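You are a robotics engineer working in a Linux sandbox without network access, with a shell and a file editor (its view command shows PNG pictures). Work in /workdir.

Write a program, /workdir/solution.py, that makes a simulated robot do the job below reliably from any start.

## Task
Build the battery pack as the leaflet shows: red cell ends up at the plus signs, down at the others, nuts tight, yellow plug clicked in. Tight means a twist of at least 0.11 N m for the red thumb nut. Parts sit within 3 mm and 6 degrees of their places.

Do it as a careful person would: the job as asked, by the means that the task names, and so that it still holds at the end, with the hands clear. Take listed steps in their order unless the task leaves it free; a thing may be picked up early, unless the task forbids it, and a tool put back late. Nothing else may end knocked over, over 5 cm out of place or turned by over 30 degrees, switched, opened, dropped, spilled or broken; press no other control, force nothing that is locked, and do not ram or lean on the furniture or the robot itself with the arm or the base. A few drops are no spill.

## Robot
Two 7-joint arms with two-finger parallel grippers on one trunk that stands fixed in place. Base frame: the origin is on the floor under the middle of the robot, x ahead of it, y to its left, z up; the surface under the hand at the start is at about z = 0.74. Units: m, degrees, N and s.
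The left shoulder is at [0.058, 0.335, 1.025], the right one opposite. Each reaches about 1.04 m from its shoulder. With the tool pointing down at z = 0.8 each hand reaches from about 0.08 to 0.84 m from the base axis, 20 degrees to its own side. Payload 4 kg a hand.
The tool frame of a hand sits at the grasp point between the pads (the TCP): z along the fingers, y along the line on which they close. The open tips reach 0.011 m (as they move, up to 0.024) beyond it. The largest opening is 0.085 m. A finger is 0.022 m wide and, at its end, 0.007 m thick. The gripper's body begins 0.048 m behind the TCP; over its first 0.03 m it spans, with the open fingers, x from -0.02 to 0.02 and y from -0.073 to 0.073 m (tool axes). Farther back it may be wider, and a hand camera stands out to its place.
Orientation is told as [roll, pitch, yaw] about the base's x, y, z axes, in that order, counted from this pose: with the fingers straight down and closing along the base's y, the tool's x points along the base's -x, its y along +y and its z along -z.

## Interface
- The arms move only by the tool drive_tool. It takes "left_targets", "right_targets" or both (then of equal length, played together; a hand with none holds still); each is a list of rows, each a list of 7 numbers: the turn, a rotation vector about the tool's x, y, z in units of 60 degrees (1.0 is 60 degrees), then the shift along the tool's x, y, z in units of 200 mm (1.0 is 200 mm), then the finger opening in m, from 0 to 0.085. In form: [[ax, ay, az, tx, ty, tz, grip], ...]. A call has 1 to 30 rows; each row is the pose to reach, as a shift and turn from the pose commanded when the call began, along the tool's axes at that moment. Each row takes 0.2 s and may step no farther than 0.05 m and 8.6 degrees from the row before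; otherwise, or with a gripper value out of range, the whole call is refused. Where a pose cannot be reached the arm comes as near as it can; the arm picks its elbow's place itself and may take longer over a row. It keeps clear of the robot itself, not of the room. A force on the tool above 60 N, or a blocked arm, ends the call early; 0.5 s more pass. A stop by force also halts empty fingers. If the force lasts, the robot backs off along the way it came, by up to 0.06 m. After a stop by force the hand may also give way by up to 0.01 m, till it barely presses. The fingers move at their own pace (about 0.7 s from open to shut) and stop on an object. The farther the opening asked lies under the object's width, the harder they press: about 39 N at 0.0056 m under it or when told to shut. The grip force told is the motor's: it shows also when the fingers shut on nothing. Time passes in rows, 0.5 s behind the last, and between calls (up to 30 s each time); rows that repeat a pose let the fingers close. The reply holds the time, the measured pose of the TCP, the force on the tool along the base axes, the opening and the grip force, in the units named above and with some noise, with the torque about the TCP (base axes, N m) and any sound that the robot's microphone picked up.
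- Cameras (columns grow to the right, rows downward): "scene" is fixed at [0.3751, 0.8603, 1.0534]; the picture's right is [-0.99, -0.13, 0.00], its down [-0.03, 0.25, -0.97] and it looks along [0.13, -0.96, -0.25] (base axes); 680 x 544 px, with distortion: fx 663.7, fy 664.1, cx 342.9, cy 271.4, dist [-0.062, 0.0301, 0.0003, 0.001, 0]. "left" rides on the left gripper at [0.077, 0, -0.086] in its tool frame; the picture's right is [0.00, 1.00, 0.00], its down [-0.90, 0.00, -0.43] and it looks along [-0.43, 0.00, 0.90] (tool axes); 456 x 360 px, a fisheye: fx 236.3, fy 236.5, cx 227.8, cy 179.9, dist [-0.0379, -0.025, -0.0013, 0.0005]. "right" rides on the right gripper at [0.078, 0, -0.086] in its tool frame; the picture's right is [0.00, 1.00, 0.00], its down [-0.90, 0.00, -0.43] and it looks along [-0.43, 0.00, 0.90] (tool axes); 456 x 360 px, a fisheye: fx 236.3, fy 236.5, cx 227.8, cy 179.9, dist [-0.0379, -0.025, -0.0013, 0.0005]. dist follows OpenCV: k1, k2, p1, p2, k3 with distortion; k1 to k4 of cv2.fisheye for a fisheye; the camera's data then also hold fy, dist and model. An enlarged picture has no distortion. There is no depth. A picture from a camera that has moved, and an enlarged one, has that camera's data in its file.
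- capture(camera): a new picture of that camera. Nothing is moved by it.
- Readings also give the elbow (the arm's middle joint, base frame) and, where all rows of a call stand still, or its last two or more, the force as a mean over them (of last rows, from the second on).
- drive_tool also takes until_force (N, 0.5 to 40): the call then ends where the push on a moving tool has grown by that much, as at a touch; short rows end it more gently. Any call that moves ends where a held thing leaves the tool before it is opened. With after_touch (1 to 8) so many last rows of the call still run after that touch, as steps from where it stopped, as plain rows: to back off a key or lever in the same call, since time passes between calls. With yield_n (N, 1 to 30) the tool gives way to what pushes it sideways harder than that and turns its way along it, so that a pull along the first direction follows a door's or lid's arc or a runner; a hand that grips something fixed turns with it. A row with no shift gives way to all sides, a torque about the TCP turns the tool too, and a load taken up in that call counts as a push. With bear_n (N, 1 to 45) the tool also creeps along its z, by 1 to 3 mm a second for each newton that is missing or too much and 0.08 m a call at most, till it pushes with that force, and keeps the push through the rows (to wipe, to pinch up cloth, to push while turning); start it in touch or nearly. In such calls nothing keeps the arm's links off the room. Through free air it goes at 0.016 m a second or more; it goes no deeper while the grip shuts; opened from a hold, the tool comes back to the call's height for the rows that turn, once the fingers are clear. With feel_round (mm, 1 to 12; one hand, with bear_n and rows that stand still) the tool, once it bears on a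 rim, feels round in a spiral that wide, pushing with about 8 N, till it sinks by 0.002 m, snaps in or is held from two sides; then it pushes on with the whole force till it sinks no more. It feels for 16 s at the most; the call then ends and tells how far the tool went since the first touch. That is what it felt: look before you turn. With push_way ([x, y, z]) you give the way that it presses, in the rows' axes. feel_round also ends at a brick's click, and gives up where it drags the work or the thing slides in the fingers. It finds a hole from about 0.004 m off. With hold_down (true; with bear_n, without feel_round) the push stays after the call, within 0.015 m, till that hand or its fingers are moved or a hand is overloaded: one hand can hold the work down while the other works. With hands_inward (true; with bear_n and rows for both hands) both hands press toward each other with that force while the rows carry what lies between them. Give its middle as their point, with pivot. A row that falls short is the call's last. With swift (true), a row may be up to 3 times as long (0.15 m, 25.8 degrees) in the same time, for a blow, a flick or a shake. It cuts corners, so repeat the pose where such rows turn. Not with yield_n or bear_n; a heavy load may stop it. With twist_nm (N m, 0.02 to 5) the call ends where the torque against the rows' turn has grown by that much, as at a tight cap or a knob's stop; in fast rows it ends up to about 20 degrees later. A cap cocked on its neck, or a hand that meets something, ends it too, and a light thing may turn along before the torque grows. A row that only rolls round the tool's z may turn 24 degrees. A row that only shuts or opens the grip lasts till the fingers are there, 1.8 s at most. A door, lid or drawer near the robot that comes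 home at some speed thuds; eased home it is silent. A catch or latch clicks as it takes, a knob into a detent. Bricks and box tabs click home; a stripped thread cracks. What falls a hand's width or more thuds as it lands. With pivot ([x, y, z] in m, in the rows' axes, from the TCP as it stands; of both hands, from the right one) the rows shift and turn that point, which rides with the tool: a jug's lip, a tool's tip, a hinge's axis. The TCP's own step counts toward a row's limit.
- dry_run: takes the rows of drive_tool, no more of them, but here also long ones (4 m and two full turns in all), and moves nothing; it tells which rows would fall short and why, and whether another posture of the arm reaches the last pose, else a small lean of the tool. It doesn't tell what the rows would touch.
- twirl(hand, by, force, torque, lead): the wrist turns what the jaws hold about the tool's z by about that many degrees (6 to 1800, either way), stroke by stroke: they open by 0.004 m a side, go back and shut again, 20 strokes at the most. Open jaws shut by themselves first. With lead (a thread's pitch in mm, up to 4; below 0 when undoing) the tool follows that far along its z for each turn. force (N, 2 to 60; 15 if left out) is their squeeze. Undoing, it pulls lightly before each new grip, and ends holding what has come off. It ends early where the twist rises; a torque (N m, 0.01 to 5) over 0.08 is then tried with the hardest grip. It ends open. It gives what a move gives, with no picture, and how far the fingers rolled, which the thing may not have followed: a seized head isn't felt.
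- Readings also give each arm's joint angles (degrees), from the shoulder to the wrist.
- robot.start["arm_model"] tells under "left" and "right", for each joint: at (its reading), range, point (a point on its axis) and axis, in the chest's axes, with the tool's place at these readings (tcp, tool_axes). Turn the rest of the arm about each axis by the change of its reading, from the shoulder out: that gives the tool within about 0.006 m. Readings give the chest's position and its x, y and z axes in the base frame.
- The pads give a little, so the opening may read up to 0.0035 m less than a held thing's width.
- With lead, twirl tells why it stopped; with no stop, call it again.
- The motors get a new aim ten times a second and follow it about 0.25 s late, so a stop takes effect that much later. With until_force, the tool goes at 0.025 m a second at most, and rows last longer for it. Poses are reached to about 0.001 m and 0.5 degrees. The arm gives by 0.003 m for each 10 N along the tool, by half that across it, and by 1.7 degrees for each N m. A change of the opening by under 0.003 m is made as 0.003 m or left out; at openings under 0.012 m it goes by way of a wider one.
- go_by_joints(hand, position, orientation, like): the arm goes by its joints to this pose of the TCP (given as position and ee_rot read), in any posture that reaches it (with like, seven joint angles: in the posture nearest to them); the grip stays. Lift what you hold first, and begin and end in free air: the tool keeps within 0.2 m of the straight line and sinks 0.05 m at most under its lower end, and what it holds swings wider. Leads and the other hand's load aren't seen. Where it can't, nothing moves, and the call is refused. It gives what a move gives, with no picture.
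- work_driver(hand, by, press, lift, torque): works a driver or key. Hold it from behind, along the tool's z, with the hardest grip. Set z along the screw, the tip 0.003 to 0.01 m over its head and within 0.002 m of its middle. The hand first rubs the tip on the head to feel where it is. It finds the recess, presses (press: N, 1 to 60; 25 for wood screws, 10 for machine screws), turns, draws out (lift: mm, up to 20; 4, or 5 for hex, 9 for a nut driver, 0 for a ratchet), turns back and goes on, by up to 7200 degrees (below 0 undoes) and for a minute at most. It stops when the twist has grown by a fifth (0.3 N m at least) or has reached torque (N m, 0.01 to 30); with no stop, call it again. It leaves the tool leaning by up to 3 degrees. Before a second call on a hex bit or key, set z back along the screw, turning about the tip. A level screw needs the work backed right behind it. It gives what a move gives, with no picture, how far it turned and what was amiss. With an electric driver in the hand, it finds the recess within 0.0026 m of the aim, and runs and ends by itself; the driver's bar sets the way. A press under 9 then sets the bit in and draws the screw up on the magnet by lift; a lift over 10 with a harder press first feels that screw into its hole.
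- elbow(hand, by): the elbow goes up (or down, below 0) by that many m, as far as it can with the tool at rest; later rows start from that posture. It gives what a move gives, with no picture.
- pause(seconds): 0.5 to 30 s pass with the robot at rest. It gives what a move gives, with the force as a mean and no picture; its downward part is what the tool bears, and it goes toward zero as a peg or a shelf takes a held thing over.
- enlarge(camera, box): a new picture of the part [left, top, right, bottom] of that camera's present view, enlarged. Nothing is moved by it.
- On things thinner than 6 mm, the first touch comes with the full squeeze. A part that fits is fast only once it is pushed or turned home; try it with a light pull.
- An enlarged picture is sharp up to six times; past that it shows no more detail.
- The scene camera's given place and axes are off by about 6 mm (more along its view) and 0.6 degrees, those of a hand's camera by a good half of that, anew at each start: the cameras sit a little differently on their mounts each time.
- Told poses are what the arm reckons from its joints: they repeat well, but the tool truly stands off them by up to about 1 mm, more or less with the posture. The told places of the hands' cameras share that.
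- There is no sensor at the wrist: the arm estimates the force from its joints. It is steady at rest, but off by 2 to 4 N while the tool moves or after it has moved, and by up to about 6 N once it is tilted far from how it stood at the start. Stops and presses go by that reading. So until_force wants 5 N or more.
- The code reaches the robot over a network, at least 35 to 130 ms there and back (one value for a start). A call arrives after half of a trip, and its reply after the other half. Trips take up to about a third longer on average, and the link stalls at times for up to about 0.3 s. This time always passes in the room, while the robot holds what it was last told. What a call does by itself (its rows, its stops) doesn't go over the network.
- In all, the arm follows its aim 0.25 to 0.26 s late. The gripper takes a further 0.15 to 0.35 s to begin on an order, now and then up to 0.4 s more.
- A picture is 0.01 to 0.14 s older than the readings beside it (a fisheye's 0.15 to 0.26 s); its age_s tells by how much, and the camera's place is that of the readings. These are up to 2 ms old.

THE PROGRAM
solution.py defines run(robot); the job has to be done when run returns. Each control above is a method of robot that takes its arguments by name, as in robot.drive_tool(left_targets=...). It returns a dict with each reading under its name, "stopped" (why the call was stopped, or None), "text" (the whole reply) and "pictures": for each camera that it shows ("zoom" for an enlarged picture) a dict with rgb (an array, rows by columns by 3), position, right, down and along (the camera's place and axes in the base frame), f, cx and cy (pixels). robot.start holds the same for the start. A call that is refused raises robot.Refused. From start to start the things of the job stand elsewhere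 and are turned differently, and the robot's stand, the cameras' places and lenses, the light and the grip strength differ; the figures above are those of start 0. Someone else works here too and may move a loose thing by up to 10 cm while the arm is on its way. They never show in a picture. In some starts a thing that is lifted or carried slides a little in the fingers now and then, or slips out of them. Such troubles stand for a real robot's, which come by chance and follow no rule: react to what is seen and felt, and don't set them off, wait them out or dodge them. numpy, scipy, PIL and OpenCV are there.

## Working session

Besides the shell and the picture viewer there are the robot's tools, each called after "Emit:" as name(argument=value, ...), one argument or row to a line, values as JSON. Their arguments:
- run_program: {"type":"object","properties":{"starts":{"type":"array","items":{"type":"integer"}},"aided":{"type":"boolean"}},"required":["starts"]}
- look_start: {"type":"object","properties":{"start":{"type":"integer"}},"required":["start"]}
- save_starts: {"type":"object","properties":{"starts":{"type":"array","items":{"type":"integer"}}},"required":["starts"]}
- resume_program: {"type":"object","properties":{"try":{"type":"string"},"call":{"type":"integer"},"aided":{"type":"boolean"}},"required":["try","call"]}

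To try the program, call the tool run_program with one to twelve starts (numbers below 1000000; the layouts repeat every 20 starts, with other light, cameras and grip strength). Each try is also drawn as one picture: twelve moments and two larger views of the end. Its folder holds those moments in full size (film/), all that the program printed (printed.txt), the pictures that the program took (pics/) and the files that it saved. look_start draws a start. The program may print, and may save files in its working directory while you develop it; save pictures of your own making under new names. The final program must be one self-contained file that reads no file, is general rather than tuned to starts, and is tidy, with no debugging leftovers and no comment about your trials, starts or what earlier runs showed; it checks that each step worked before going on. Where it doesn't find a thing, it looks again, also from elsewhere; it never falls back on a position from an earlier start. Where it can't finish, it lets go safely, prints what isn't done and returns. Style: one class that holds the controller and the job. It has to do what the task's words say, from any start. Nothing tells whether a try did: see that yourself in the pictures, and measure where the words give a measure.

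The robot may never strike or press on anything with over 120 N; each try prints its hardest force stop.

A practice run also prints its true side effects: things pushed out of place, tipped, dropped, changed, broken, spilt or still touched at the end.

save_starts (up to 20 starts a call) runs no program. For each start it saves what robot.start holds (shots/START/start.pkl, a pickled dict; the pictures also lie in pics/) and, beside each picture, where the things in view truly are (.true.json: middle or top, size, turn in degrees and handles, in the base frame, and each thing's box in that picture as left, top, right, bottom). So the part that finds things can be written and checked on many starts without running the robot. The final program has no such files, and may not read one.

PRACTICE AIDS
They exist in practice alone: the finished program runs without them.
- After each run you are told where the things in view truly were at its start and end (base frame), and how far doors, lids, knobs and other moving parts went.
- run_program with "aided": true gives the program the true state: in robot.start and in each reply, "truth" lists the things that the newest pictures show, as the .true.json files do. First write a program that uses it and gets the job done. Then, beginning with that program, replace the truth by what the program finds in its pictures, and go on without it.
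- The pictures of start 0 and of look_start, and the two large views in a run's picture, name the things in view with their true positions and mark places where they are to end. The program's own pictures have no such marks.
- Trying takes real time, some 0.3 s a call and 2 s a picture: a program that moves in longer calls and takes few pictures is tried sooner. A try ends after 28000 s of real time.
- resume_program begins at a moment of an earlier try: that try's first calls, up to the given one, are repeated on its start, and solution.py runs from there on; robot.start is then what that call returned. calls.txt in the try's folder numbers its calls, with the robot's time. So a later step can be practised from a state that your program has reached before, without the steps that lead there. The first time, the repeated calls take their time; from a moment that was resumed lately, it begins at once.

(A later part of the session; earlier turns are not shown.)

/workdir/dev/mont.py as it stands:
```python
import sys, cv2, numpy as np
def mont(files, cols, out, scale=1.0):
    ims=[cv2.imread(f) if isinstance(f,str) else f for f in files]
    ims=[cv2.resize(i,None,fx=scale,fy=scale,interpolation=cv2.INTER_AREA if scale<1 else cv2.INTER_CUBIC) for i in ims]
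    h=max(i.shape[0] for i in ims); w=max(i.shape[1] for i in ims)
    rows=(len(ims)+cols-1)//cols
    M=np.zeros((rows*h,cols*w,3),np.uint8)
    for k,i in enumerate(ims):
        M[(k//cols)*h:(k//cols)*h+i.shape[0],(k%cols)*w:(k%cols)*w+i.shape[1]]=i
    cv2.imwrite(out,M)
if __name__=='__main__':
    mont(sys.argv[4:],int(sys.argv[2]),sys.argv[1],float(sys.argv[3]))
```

View /workdir/dev/m.png

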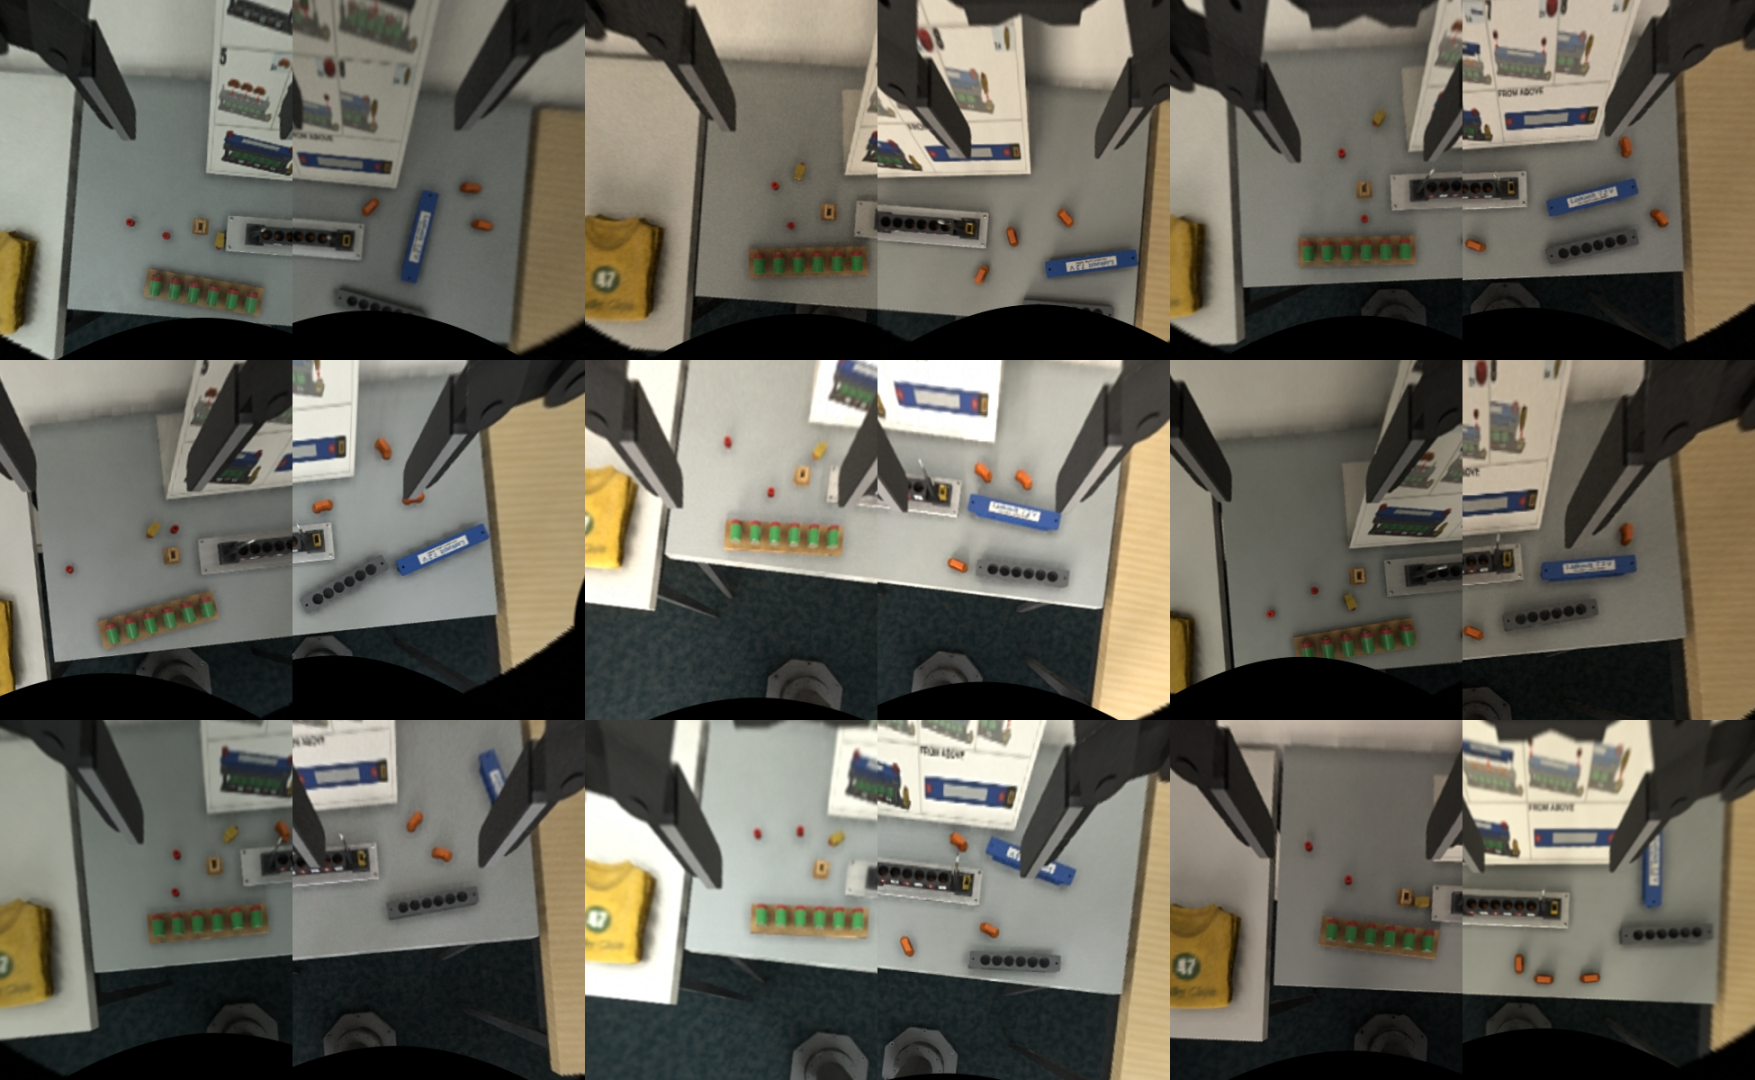

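```bash
cd /workdir
cat > dev/vis0.py <<'E'
import cv2
import numpy as np
from scipy.optimize import least_squares
from scipy.spatial.transform import Rotation

MM = 0.001
HUES = {"red": (4, 14), "orange": (22, 12), "yellow": (45, 12), "green": (125, 45), "blue": (220, 30)}


def turn(degrees):
    return Rotation.from_rotvec(degrees, degrees=True).as_matrix()


def pose(position=(0, 0, 0), axes=None):
    result = np.eye(4)
    result[:3, 3] = position
    if axes is not None:
        result[:3, :3] = axes
    return result


def apply(frame, points):
    return np.asarray(points, float) @ frame[:3, :3].T + frame[:3, 3]


def ring(x, z, radius, count=72):
    angle = np.linspace(0, 2 * np.pi, count, endpoint=False)
    return MM * np.c_[x + radius * np.cos(angle), radius * np.sin(angle), np.full(count, z)]


def hoop(x, radius):
    return ring(0, x, radius)[:, ::-1]


def rounded(x0, x1, half_width, z, corner):
    centres = [(x, y) for x in (x0 + corner, x1 - corner) for y in (corner - half_width, half_width - corner)]
    return np.vstack([ring(x, z, corner, 24) + [0, y * MM, 0] for x, y in centres])


def project(view, points):
    local = apply(np.linalg.inv(view["pose"]), points)
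    radius = np.hypot(local[..., 0], local[..., 1]) + 1e-12
    if view.get("model") == "fisheye":
        angle = np.arctan2(radius, local[..., 2])
        scale = angle * np.polyval([*view["dist"][::-1], 1], angle ** 2) / radius
    else:
        scale = 1 / np.maximum(local[..., 2], 1e-3)
    return local[..., :2] * scale[..., None] * [view["f"], view.get("fy", view["f"])] + [view["cx"], view["cy"]]


def sample(image, pixels):
    pixels = pixels.astype(np.float32)
    return cv2.remap(image, pixels[..., 0], pixels[..., 1], cv2.INTER_LINEAR, borderMode=cv2.BORDER_REPLICATE)


def likeness(rgb, colour):
    hsv = cv2.cvtColor(rgb.astype(np.float32), cv2.COLOR_RGB2HSV)
    hue, spread = HUES[colour]
    off = np.abs((hsv[..., 0] - hue + 180) % 360 - 180)
    saturation = hsv[..., 1] * hsv[..., 2] / (hsv[..., 2] + 10)
    return np.clip(2.5 - 2 * off / spread, 0, 1) * np.clip((saturation - 0.18) / 0.17, 0, 1)


def outline(view, pieces, frame, spacing=4.0):
    eye = apply(np.linalg.inv(frame), view["pose"][:3, 3])
    shown = []
    for cloud, colour, facing in pieces:
        if facing is not None and np.dot(facing, eye - cloud.mean(0)) < 0.25 * np.linalg.norm(eye - cloud.mean(0)):
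            continue
        pixels = project(view, apply(frame, cloud)).astype(np.float32)
        order = cv2.convexHull(pixels, returnPoints=False)[:, 0]
        shown.append((cloud[order], pixels[order], colour, facing is None, np.linalg.norm(eye - cloud.mean(0))))
    result = []
    for index, (corners, pixels, colour, _, distance) in enumerate(shown):
        steps = np.roll(pixels, -1, 0) - pixels
        lengths = np.linalg.norm(steps, axis=1) + 1e-9
        ends = np.cumsum(lengths)
        along = np.linspace(0, ends[-1], int(np.clip(ends[-1] / spacing, 16, 300)), endpoint=False)
        side = np.searchsorted(ends, along, side="right")
        share = (1 - (ends[side] - along) / lengths[side])[:, None]
        points = corners[side] + share * (np.roll(corners, -1, 0) - corners)[side]
        spots = pixels[side] + share * steps[side]
        normals = steps[side, ::-1] * [1, -1] / lengths[side, None]
        keep = np.all((spots > 4) & (spots < np.array(view["rgb"].shape[1::-1]) - 5), axis=1)
        for other, (_, hull, other_colour, solid, other_distance) in enumerate(shown):
            if other != index and solid and shown[index][3] and (other_colour == colour or other_distance < distance):
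                keep &= [cv2.pointPolygonTest(hull, tuple(map(float, spot)), True) < 1 for spot in spots]
        if keep.any():
            result.append((points[keep], normals[keep], colour))
    return result


def find_edges(view, pixels, normals, colour, reach):
    offsets = np.arange(-reach - 4, reach + 5)
    lines = pixels[:, None] + offsets[None, :, None] * normals[:, None]
    sideways = normals[:, None, ::-1] * [1, -1]
    profile = np.mean([sample(view["smooth"], lines + k * sideways) for k in (-1.5, 0, 1.5)], axis=0)
    slope = np.linalg.norm(np.gradient(profile, axis=1), axis=2)
    middle = slope[:, 4:-4]
    score = middle * (middle >= slope[:, 3:-5]) * (middle >= slope[:, 5:-3]) * (middle > 1.2)
    if colour in HUES or colour == "bare":
        inside = likeness(profile, colour) if colour in HUES else 1 - sum(likeness(profile, c) for c in HUES)
        score = np.sqrt(score) * np.clip(inside[:, 1:-7] - inside[:, 7:-1] - 0.3, 0, None)
    elif colour in ("dark", "bright"):
        light = profile.sum(2)
        score = score * ((light[:, 2:-6] > light[:, 6:-2]) == (colour == "bright"))
    score = score * np.exp(-0.5 * (offsets[4:-4] / reach) ** 2)
    rows, best = np.arange(len(pixels)), score.argmax(1) + 4
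    before, peak, after = slope[rows, best - 1], slope[rows, best], slope[rows, best + 1]
    shift = offsets[best] + np.clip(0.5 * (before - after) / np.minimum(before - 2 * peak + after, -1e-6), -0.5, 0.5)
    return pixels + shift[:, None] * normals, score.max(1) > 0
E
cat > dev/geo.py <<'E'
import sys,glob,pickle,json
sys.path.insert(0,'dev')
from vis0 import *
from mont import mont
np.set_printoptions(precision=2,suppress=True,linewidth=200)
cal=pickle.load(open('dev/cal0.pkl','rb'))
def mk(pic,h):
    v=dict(pic); x=cal[h]
    v['pose']=pose(pic['position'],np.array([pic['right'],pic['down'],pic['along']]).T)@pose(x[:3],Rotation.from_rotvec(x[3:6]).as_matrix())
    v['smooth']=cv2.GaussianBlur(pic['rgb'].astype('float32'),(0,0),0.7); return v
def load(run,ids):
    out=[]
    for i in ids:
        pic,rd=pickle.load(open(glob.glob(f'runs/{run}_start0/z{i:02d}_*.pkl')[0],'rb'))
        out.append(mk(pic,'left' if 'left_position' in rd else 'right'))
    return out
def loadpng(run,ids,h):
    out=[]
    for i in ids:
        pic={k:(np.array(v) if isinstance(v,list) else v) for k,v in json.load(open(f'runs/{run}_start0/pics/{i:03d}_zoom.json')).items()}
        pic['rgb']=cv2.imread(f'runs/{run}_start0/pics/{i:03d}_zoom.png')[:,:,::-1]; out.append(mk(pic,h))
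    return out
def geofit(views,model,par,T0,fixed=(),reaches=(25,12,6,4,3),sig=0.5):
    names=[k for k in par if k not in fixed]; x=np.r_[0,0,0,[par[k] for k in names],np.zeros(2*len(views))]; x0=x.copy()
    def un(x): return T0@pose([x[0]*MM,x[1]*MM,0],turn([0,0,x[2]])),model(**{**par,**dict(zip(names,x[3:]))}),x[3+len(names):].reshape(-1,2)
    def sh(v,d): return {**v,'pose':v['pose']@pose([d[0]*MM,d[1]*MM,0])}
    for it,reach in enumerate(reaches):
        T,pcs,D=un(x); E=[]
        for vi,v in enumerate(views):
            v=sh(v,D[vi])
            for P,N,c in outline(v,pcs,T):
                pi=int(np.argmin([ (np.linalg.norm(cl[None]-P[:,None],axis=2).min(1).mean() if cc==c else 9) for cl,cc,_ in pcs]))
                e,ok=find_edges(v,project(v,apply(T,P)),N,c,reach)
                if ok.any(): E.append((vi,pi,e[ok],N[ok]))
        def res(x):
            T,pcs,D=un(x); r=[]
            for vi,pi,e,N in E:
                uv=project(sh(views[vi],D[vi]),apply(T,pcs[pi][0])); r.append((N@uv.T).max(1)-(N*e).sum(1))
            return np.r_[np.concatenate(r),D.ravel()/sig*3,(x-x0)[3:3+len(names)]*(10 if it<2 else 0.3)]
        s=least_squares(res,x,loss='cauchy',f_scale=max(0.6,reach/6),diff_step=None,max_nfev=25); x=s.x
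    T,pcs,D=un(x); print({k:round(float(v),2) for k,v in zip(names,x[3:])},'at',T[:3,3]*1000,'yaw',np.degrees(np.arctan2(T[1,0],T[0,0])).round(2),'medres',np.median(abs(s.fun)).round(2),'shift',abs(D).max().round(2))
    ims=[]
    for vi,v in enumerate(views):
        im=(255*(v['rgb'][:,:,::-1]/255.)**0.7).astype('uint8').copy(); v=sh(v,D[vi])
        for P,N,c in outline(v,pcs,T):
            for q in project(v,apply(T,P)): cv2.circle(im,tuple(np.round(q).astype(int)),1,(255,255,0),-1)
        ims.append(im)
    return ims
def at(x,y,z,yaw): return pose([x,y,z],turn([0,0,yaw]))
UP=np.array([0,0,1.]); X=np.array([1.,0,0])
if __name__=='__main__':
    ims=[]
    ims+=geofit(load('004',[41,42,43]),lambda r,h,b:[(np.vstack([ring(0,0,r),ring(0,h,r)]),'red',None),(ring(0,h,b),'dark',UP)],dict(r=7.8,h=13,b=2.5),at(.599,.343,.74,0))[1:2]
    ims+=geofit(load('004',[38,39,40]),lambda r,d,h,a,w,t:[(np.vstack([ring(s*d,z,r) for s in(-1,1) for z in(h-1.5,h)]),'orange',None)]+[(np.vstack([ring(s*d,z,r) for z in(0,h)]),'orange',None) for s in (-1,1)]+[(np.vstack([rounded(-a,a,w,z,0.8) for z in(h,t)]),'orange',None)],dict(r=10.5,d=13,h=6,a=14,w=5,t=15),at(.73,-.351,.74,39))
    ims+=geofit(load('004',[44,45,46,47]),lambda r,a,b,m,z,d1,d2,e1,e2:[(np.vstack([hoop(-a,r-.5),hoop(-a+.5,r),hoop(m,r)])+[0,0,z*MM],'green',None),(np.vstack([hoop(m,r),hoop(a-.5,r),hoop(a,r-.5)])+[0,0,z*MM],'red',None),(hoop(a+e1,d1)+[0,0,z*MM],'bare',X),(hoop(-a-e2,d2)+[0,0,z*MM],'bare',-X)],dict(r=11.4,a=21.2,b=0,m=11.5,z=19,d1=5,d2=9.8,e1=0.5,e2=0),at(.493,.286,.74,-8),fixed=('b','e2'))[1::2]
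    ims+=geofit(loadpng('003',[16,19,23,26],'left'),lambda n,nw,nt,b,bw,bt:[(np.vstack([rounded(-n,0,nw,6+z,0.3) for z in(-nt,nt)]),'yellow',None),(np.vstack([rounded(e,b-e,bw-e,6+s*(bt-0.8+e),0.8) for s in(-1,1) for e in(0,0.8)]),'yellow',None)],dict(n=13.5,nw=8,nt=4,b=20,bw=10,bt=6),at(.564-.006*.8,.188-.006*.6,.74,53)@pose(axes=turn([0,0,0])))[:2]
    ims+=geofit(load('004',range(20,29)),lambda s,r,R,h,l,w:[(ring(x,h,r),'dark',UP) for x in(-s,s)]+[(ring(26*(k-2.5),h,R),'dark',UP) for k in range(6)]+[(rounded(-l,l,w,h,4),None,UP)],dict(s=91,r=2.6,R=11,h=14,l=101,w=18),at(.446,-.28,.74,-78),reaches=(12,8,6,4,3))[2:4]
    ims+=geofit(load('004',range(29,38)),lambda s,r,h,l,w,a,b:[(ring(x,h,r),'dark',UP) for x in(-s,s)]+[(np.vstack([rounded(-l,l,w,z,4) for z in(h,h-3)]),'blue',None),(rounded(-a,a,b,h,0.1),'bare',UP)],dict(s=91,r=2.6,h=14,l=101,w=18,a=55,b=10),at(.576,-.319,.74,-99),reaches=(25,12,6,4,3))[2::6]
    mont(ims,4,'dev/m.png',0.85)
E
time python3 dev/geo.py
```

```text
{'r': 8.13, 'h': 10.01, 'b': 2.71} at [599.01 343.27 740.  ] yaw -9.95 medres 0.37 shift 1.94
{'r': 10.65, 'd': 13.1, 'h': 5.58, 'a': 14.05, 'w': 5.79, 't': 13.6} at [ 733.92 -351.6   740.  ] yaw 38.2 medres 0.15 shift 2.64
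{'r': 11.16, 'a': 20.96, 'm': 10.89, 'z': 18.92, 'd1': 4.99, 'd2': 9.48, 'e1': 0.69} at [492.42 286.68 740.  ] yaw -8.0 medres 0.33 shift 0.35
{'n': 11.91, 'nw': 7.98, 'nt': 3.94, 'b': 19.78, 'bw': 9.95, 'bt': 5.65} at [559.72 182.55 740.  ] yaw 53.7 medres 0.24 shift 1.06
{'s': 91.98, 'r': 2.88, 'R': 11.98, 'h': 13.49, 'l': 100.98, 'w': 17.98} at [ 446.34 -280.81  740.  ] yaw -78.01 medres 0.12 shift 0.46
{'s': 91.97, 'r': 2.86, 'h': 14.25, 'l': 100.91, 'w': 17.92, 'a': 55.21, 'b': 10.01} at [ 575.7  -319.07  740.  ] yaw -99.05 medres 0.1 shift 0.69
real	0m20.605s
user	0m33.239s
sys	0m0.380s
```

View /workdir/dev/m.png

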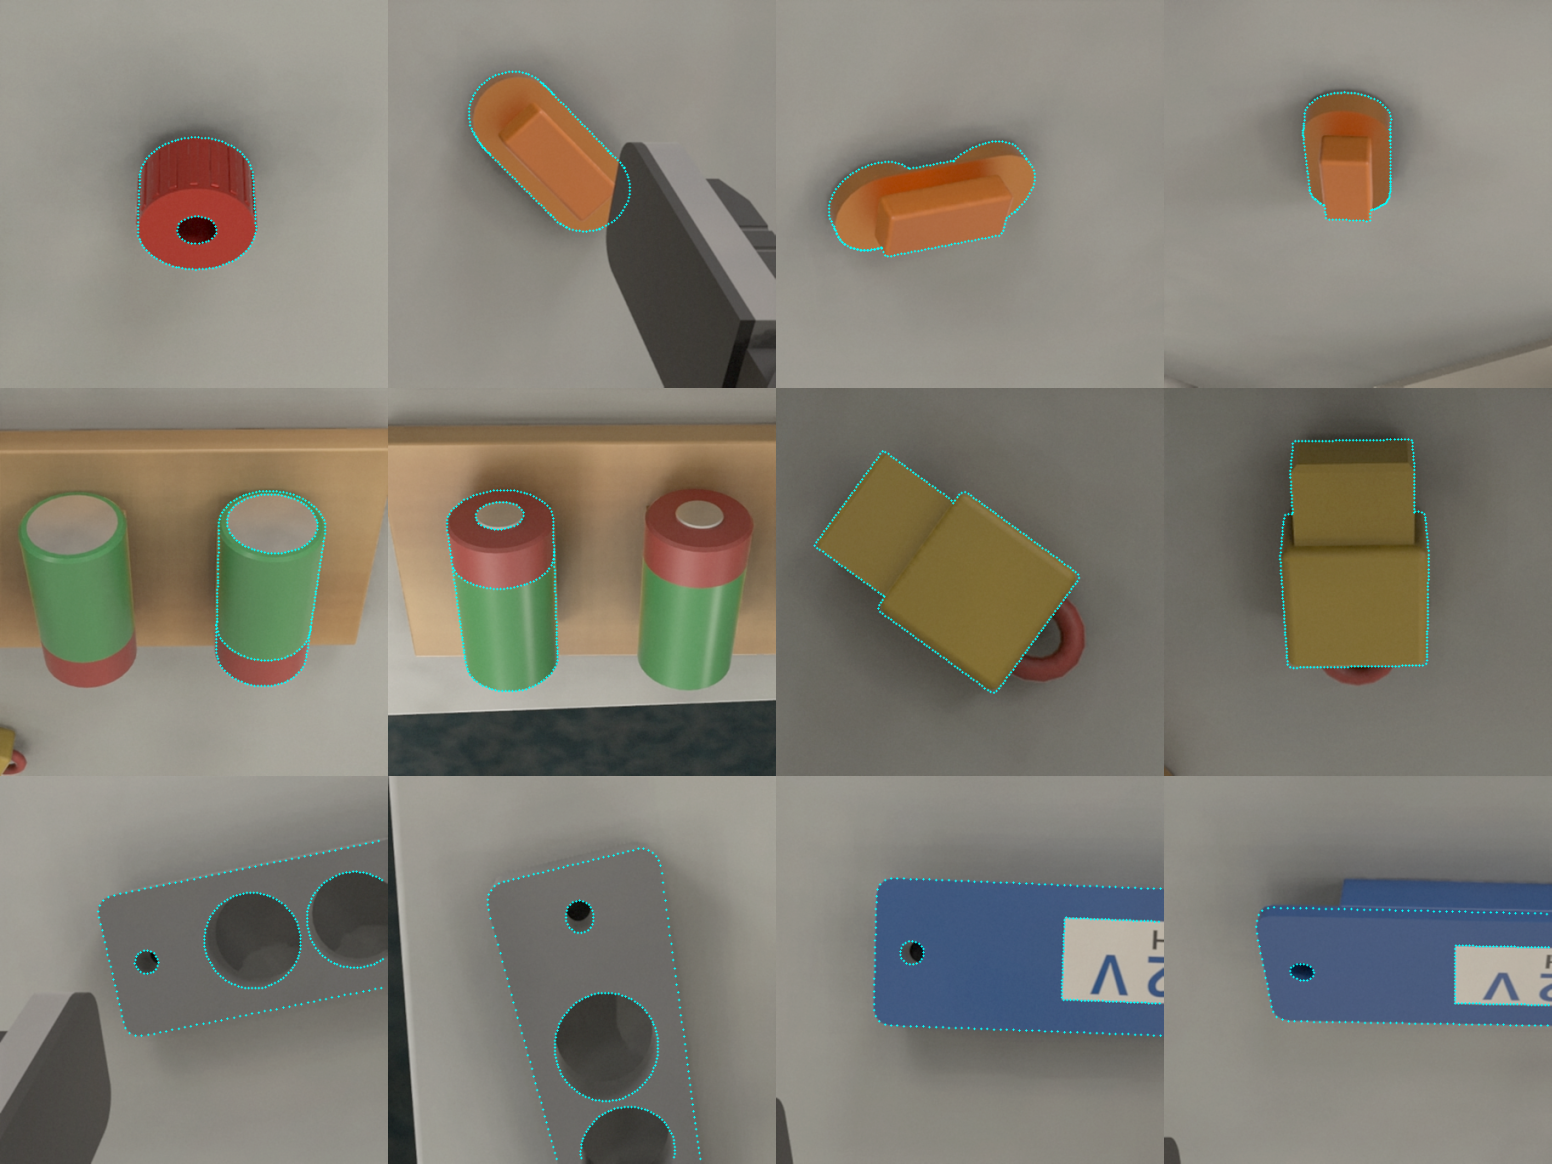

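```bash
cd /workdir; cat > dev/geo2.py <<'E'
from geo import *
ims=[]
ims+=geofit(load('004',[41,42,43]),lambda r,h,b,z:[(np.vstack([ring(0,z,r),ring(0,h,r)]),'red',None),(ring(0,h,b),'dark',UP)],dict(r=8,h=13,b=2.7,z=3),at(.599,.343,.74,0))[1:2]
ims+=geofit(load('004',[39,40]),lambda r,d,h,a,w,t,k:[(np.vstack([ring(s*d,z,r) for s in(-1,1) for z in(h-k,h)]),'orange',None)]+[(np.vstack([ring(s*d,z,r) for z in(0,h)]),'orange',None) for s in (-1,1)]+[(np.vstack([rounded(-a,a,w,z,0.8) for z in(h,t)]),'orange',None)],dict(r=10.5,d=13,h=6,a=14,w=5,t=15,k=1.5),at(.73,-.351,.74,39),fixed=('d',))[:1]
H=at(.6029,-.0217,.74,-95.2)
V=load('005',range(0,10))
ims+=geofit(V,lambda r,R,h,c:[(ring(26*(k-2.5),c,r),'orange',UP) for k in range(6)]+[(ring(26*(k-2.5),h,R),'dark',UP) for k in range(6)],dict(r=5.1,R=11.9,h=20,c=10),H,reaches=(10,6,4,3))[2:3]
V=load('004',[2,3,4,6,7,8,10,11,12,14,15,16,18,19])
ims+=geofit(V,lambda s,r,t,b,c:[(np.vstack([ring(q*s,b,r),ring(q*s,t-c,r),ring(q*s,t,r-c)]),'bright',None) for q in(-1,1)]+[(ring(26*(k-2.5),10,5.1),'orange',UP) for k in range(6)],dict(s=92,r=2.5,t=84,b=74,c=0.8),H,reaches=(20,10,6,4,3))[:6:5]
V=load('004',[2,3,6,7,10,11,14,15,18,19])
ims+=geofit(V,lambda x0,x1,w,b,t:[(np.vstack([rounded(x0,x1,w,z,0.1) for z in(b,t)]),'yellow',None)]+[(ring(26*(k-2.5),10,5.1),'orange',UP) for k in range(6)],dict(x0=109,x1=122,w=10.5,b=8,t=20),H,reaches=(25,12,6,4,3))[0:3:2]
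V=load('004',[4,5,6,7])
def rectxz(x0,x1,y,z0,z1): return MM*np.array([[x0,y,z0],[x1,y,z0],[x1,y,z1],[x0,y,z1]])
ims+=geofit(V,lambda w,z0,z1,y:[(rectxz(26*(k-2.5)-w,26*(k-2.5)+w,y,z0,z1),'bright',None) for k in range(6)]+[(ring(26*(k-2.5),20,11.9),'dark',UP) for k in range(6)],dict(w=8,z0=10,z1=18,y=-18),H,fixed=('y',),reaches=(15,10,6,4,3))[1:2]
mont(ims,4,'dev/m.png',0.95)
E
cd /workdir; time PYTHONPATH=dev python3 dev/geo2.py
```

```text
Traceback (most recent call last):
  File "/workdir/dev/geo2.py", line 1, in <module>
    from geo import *
  File "/workdir/dev/geo.py", line 3, in <module>
    from vis0 import *
  File "/workdir/dev/vis0.py", line 1, in <module>
    import cv2
ModuleNotFoundError: No module named 'cv2'

real	0m0.117s
user	0m0.105s
sys	0m0.009s
```

View /workdir/dev/m.png

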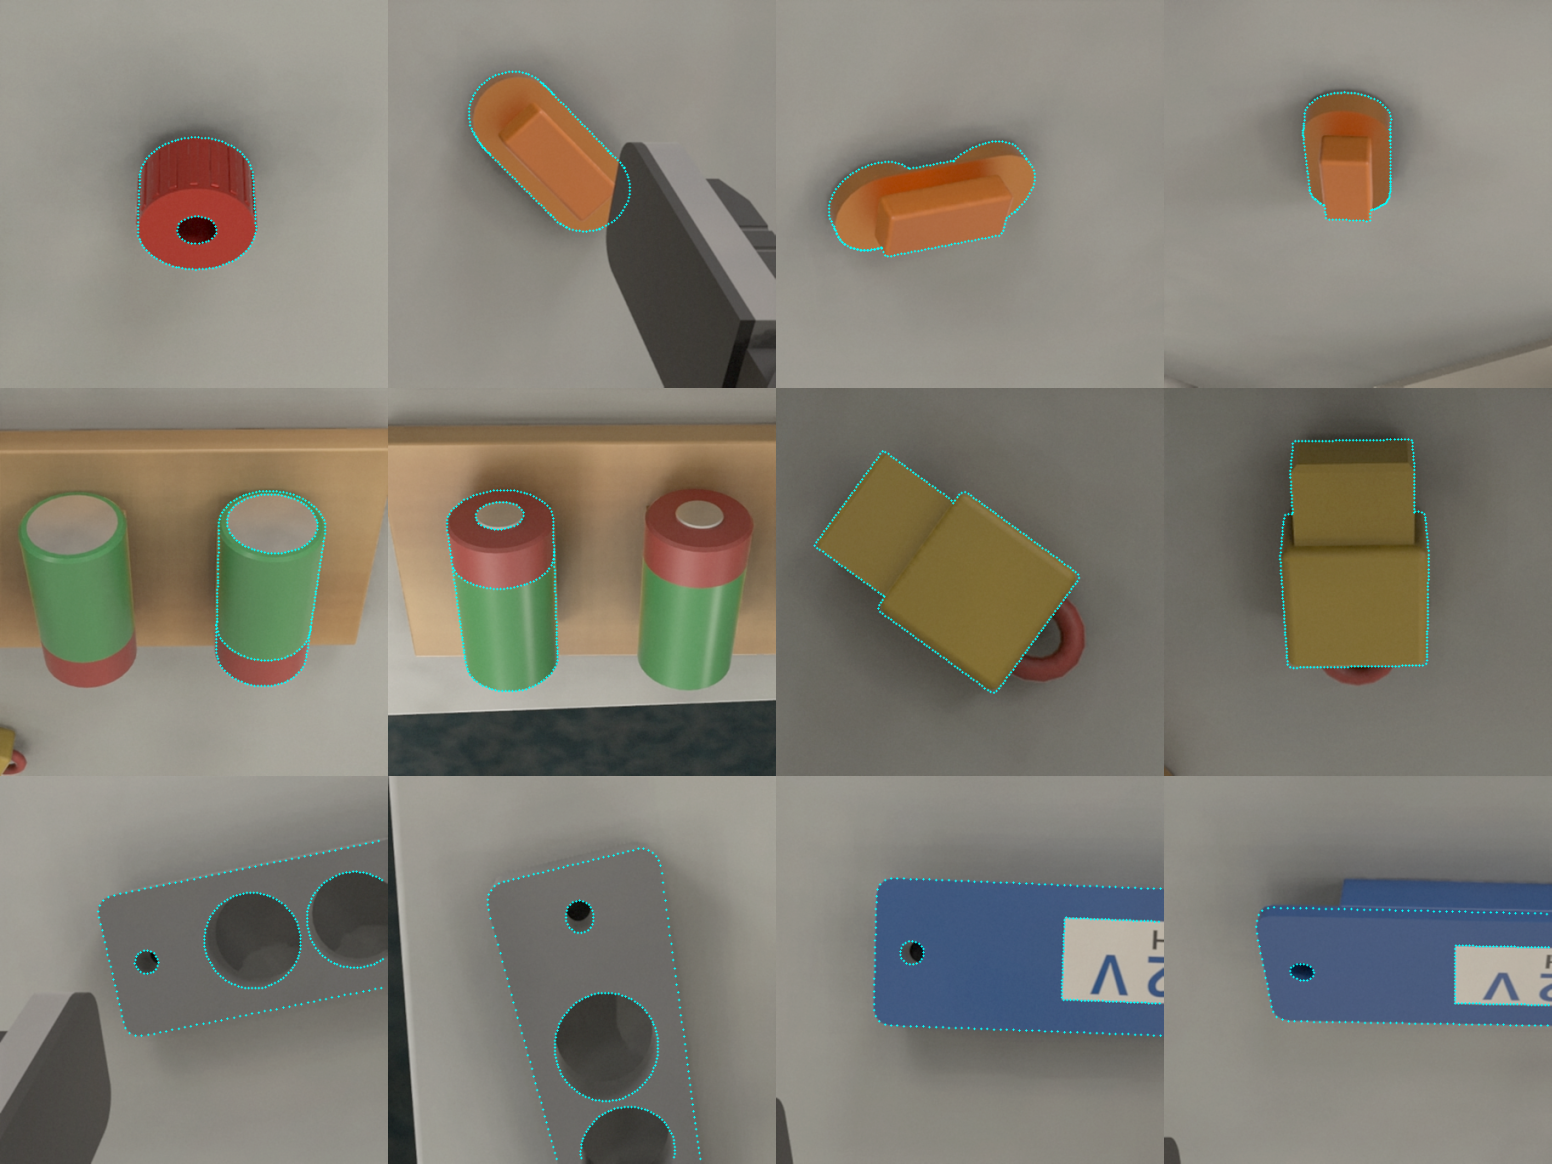

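```bash
cd /workdir; time python3 dev/geo2.py
```

```text
{'r': 8.02, 'h': 12.47, 'b': 2.68, 'z': 2.49} at [599.24 343.27 740.  ] yaw 0.0 medres 0.36 shift 0.29
{'r': 10.54, 'h': 5.55, 'a': 13.79, 'w': 5.73, 't': 13.56, 'k': 1.42} at [ 731.15 -351.34  740.  ] yaw 38.21 medres 0.15 shift 0.61
{'r': 5.08, 'R': 11.73, 'h': 21.21, 'c': 9.46} at [602.98 -21.77 740.  ] yaw -95.38 medres 0.09 shift 0.51
{'s': 91.93, 'r': 2.5, 't': 81.2, 'b': 70.2, 'c': 2.24} at [603.03 -22.08 740.  ] yaw -95.41 medres 0.24 shift 0.71
{'x0': 109.06, 'x1': 122.73, 'w': 10.86, 'b': 9.85, 't': 21.8} at [603.06 -21.91 740.  ] yaw -95.4 medres 0.12 shift 0.56
{'w': 8.09, 'z0': 10.91, 'z1': 18.82} at [602.73 -21.95 740.  ] yaw -95.43 medres 0.2 shift 1.38
real	0m21.474s
user	0m31.835s
sys	0m0.263s
```

View /workdir/dev/m.png

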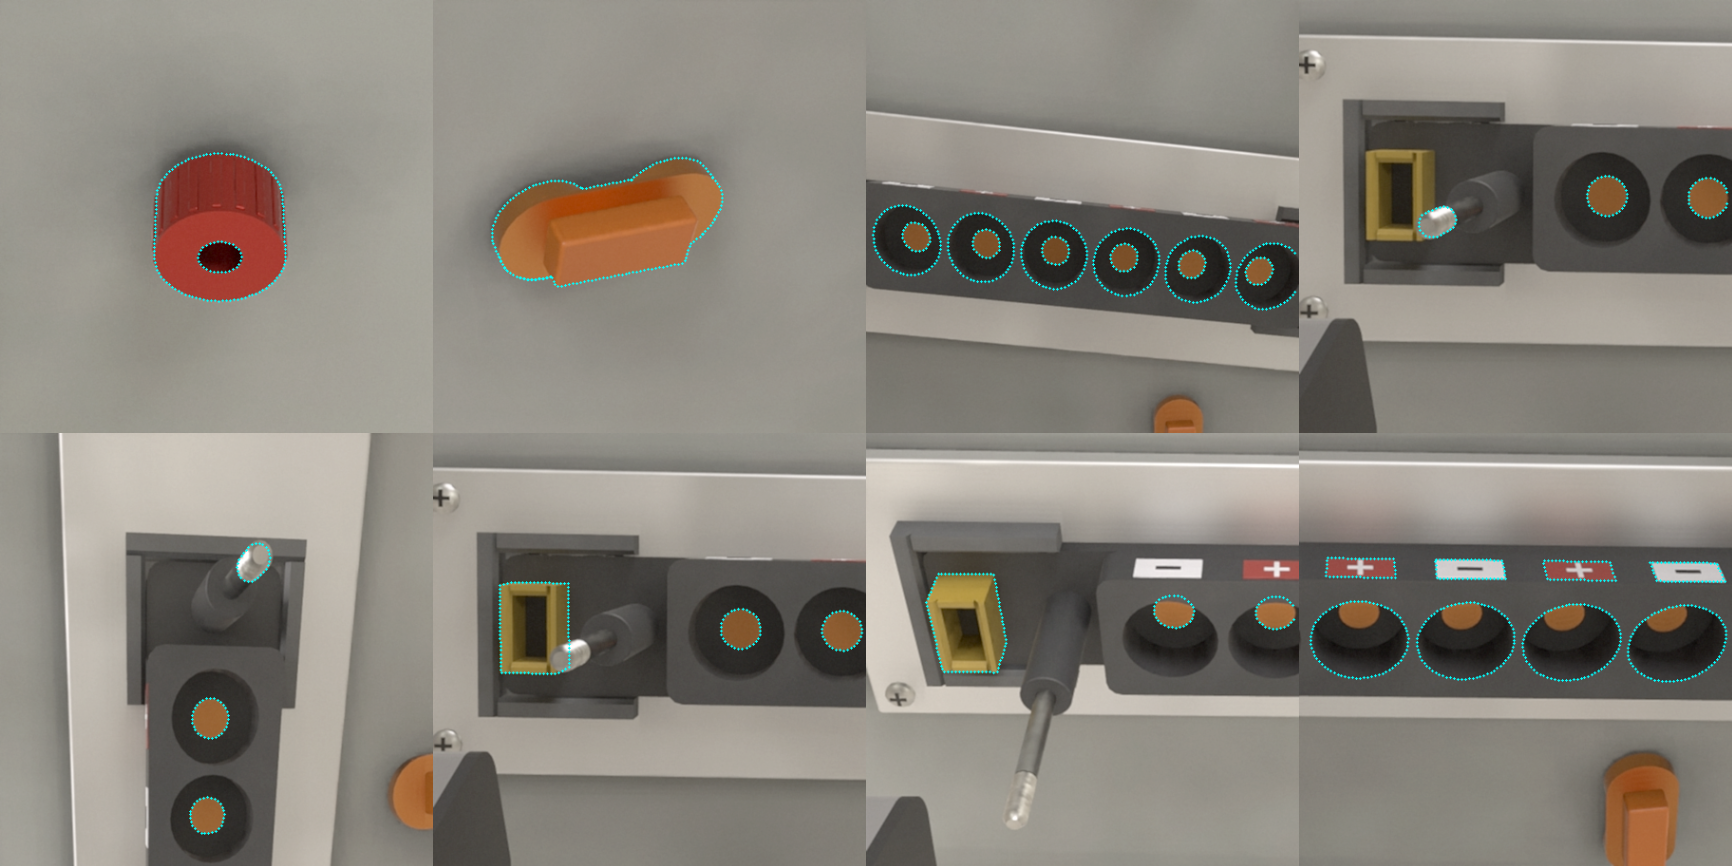

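```bash
cd /workdir
cat > dev/t5.py <<'E'
from geo import *
# leaflet: blue drawings and sheet corners, triangulated against the true leaflet pose
for s in (1,8,13,15,17):
    st=pickle.load(open(f'shots/{s}/start.pkl','rb'))
    L=[t for c in('scene','left','right') for t in json.load(open(f'shots/{s}/pics/000_{c}.true.json'))['things'] if t['name']=='leaflet'][0]
    T=at(*L['centre'][:2],0.74,L['yaw']+90)
    lean=np.arccos(0.265/0.297)
    a,b=np.meshgrid(np.arange(0.23,-0.23,-0.001),np.arange(0.31,-0.02,-0.001))
    P=apply(T,np.stack([-0.0965+b*np.sin(lean),a,b*np.cos(lean)],-1))
    ims=[]
    for h in('scene','left','right'):
        pic=st['pictures'][h]; v=dict(pic); v['pose']=pose(pic['position'],np.array([pic['right'],pic['down'],pic['along']]).T)
        o=sample(pic['rgb'],project(v,P)); ims.append(o[:,:,::-1].copy())
        m=cv2.morphologyEx((likeness(o,'blue')>0.5).astype('uint8'),cv2.MORPH_CLOSE,np.ones((9,9)))
        n,lab,stt,ce=cv2.connectedComponentsWithStats(m)
        print(s,h,[(int(230-x),int(230-x-w),int(310-y),int(310-y-hh),int(ar)) for x,y,w,hh,ar in stt[1:] if ar>700])
    if s==13: keep=ims
mont(keep,3,'dev/m.png',0.8)
for s in range(20):
    print(s,[ (t['centre'],t['size'],t['yaw']) for c in('scene','left','right') for t in json.load(open(f'shots/{s}/pics/000_{c}.true.json'))['things'] if t['name']=='cell holder'][:1],end=' ')
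E
python3 dev/t5.py
```

```text
1 scene [(183, 49, 95, 62, 1666), (-3, -165, 72, 45, 2350)]
1 left [(175, 41, 86, 53, 1727), (-11, -172, 64, 35, 2307)]
1 right [(160, 35, 93, 61, 1281), (-118, -179, 69, 43, 745)]
8 scene [(177, 41, 63, 30, 1747), (-11, -175, 41, 13, 2555)]
8 left []
8 right []
13 scene [(173, 38, 103, 72, 1681), (-15, -177, 88, 58, 2453)]
13 left [(173, 39, 85, 54, 1608), (-77, -169, 67, 41, 888), (-17, -65, 66, 39, 724)]
13 right [(167, 40, 79, 51, 1153), (-80, -173, 61, 35, 829), (-16, -81, 60, 35, 706)]
15 scene [(154, 14, 96, 63, 2046), (-40, -210, 76, 48, 2682)]
15 left [(93, 34, 74, 54, 737), (-25, -122, 65, 38, 906), (-130, -180, 64, 37, 740)]
15 right [(168, 37, 79, 48, 1541), (-17, -178, 61, 33, 2079)]
17 scene [(154, 17, 93, 62, 1579), (-39, -206, 73, 44, 2252)]
17 left [(158, 50, 83, 56, 864)]
17 right []
0 [] 1 [] 2 [] 3 [] 4 [([0.451, -0.033, 0.784], [0.228, 0.036, 0.077], -96.0)] 5 [] 6 [([0.584, 0.05, 0.784], [0.228, 0.036, 0.077], -84.0)] 7 [([0.579, -0.021, 0.784], [0.228, 0.036, 0.077], -84.0)] 8 [([0.543, -0.086, 0.784], [0.228, 0.036, 0.077], -94.0)] 9 [([0.713, -0.046, 0.784], [0.228, 0.036, 0.077], -97.0)] 10 [([0.537, 0.01, 0.784], [0.228, 0.036, 0.077], -85.0)] 11 [] 12 [] 13 [([0.49, -0.069, 0.784], [0.228, 0.036, 0.077], -92.0)] 14 [([0.64, -0.092, 0.784], [0.228, 0.036, 0.077], -96.0)] 15 [([0.497, -0.055, 0.784], [0.228, 0.036, 0.077], -93.0)] 16 [] 17 [([0.585, -0.096, 0.784], [0.228, 0.036, 0.077], -92.0)] 18 [([0.522, -0.026, 0.784], [0.228, 0.036, 0.077], -96.0)] 19 [] 
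```

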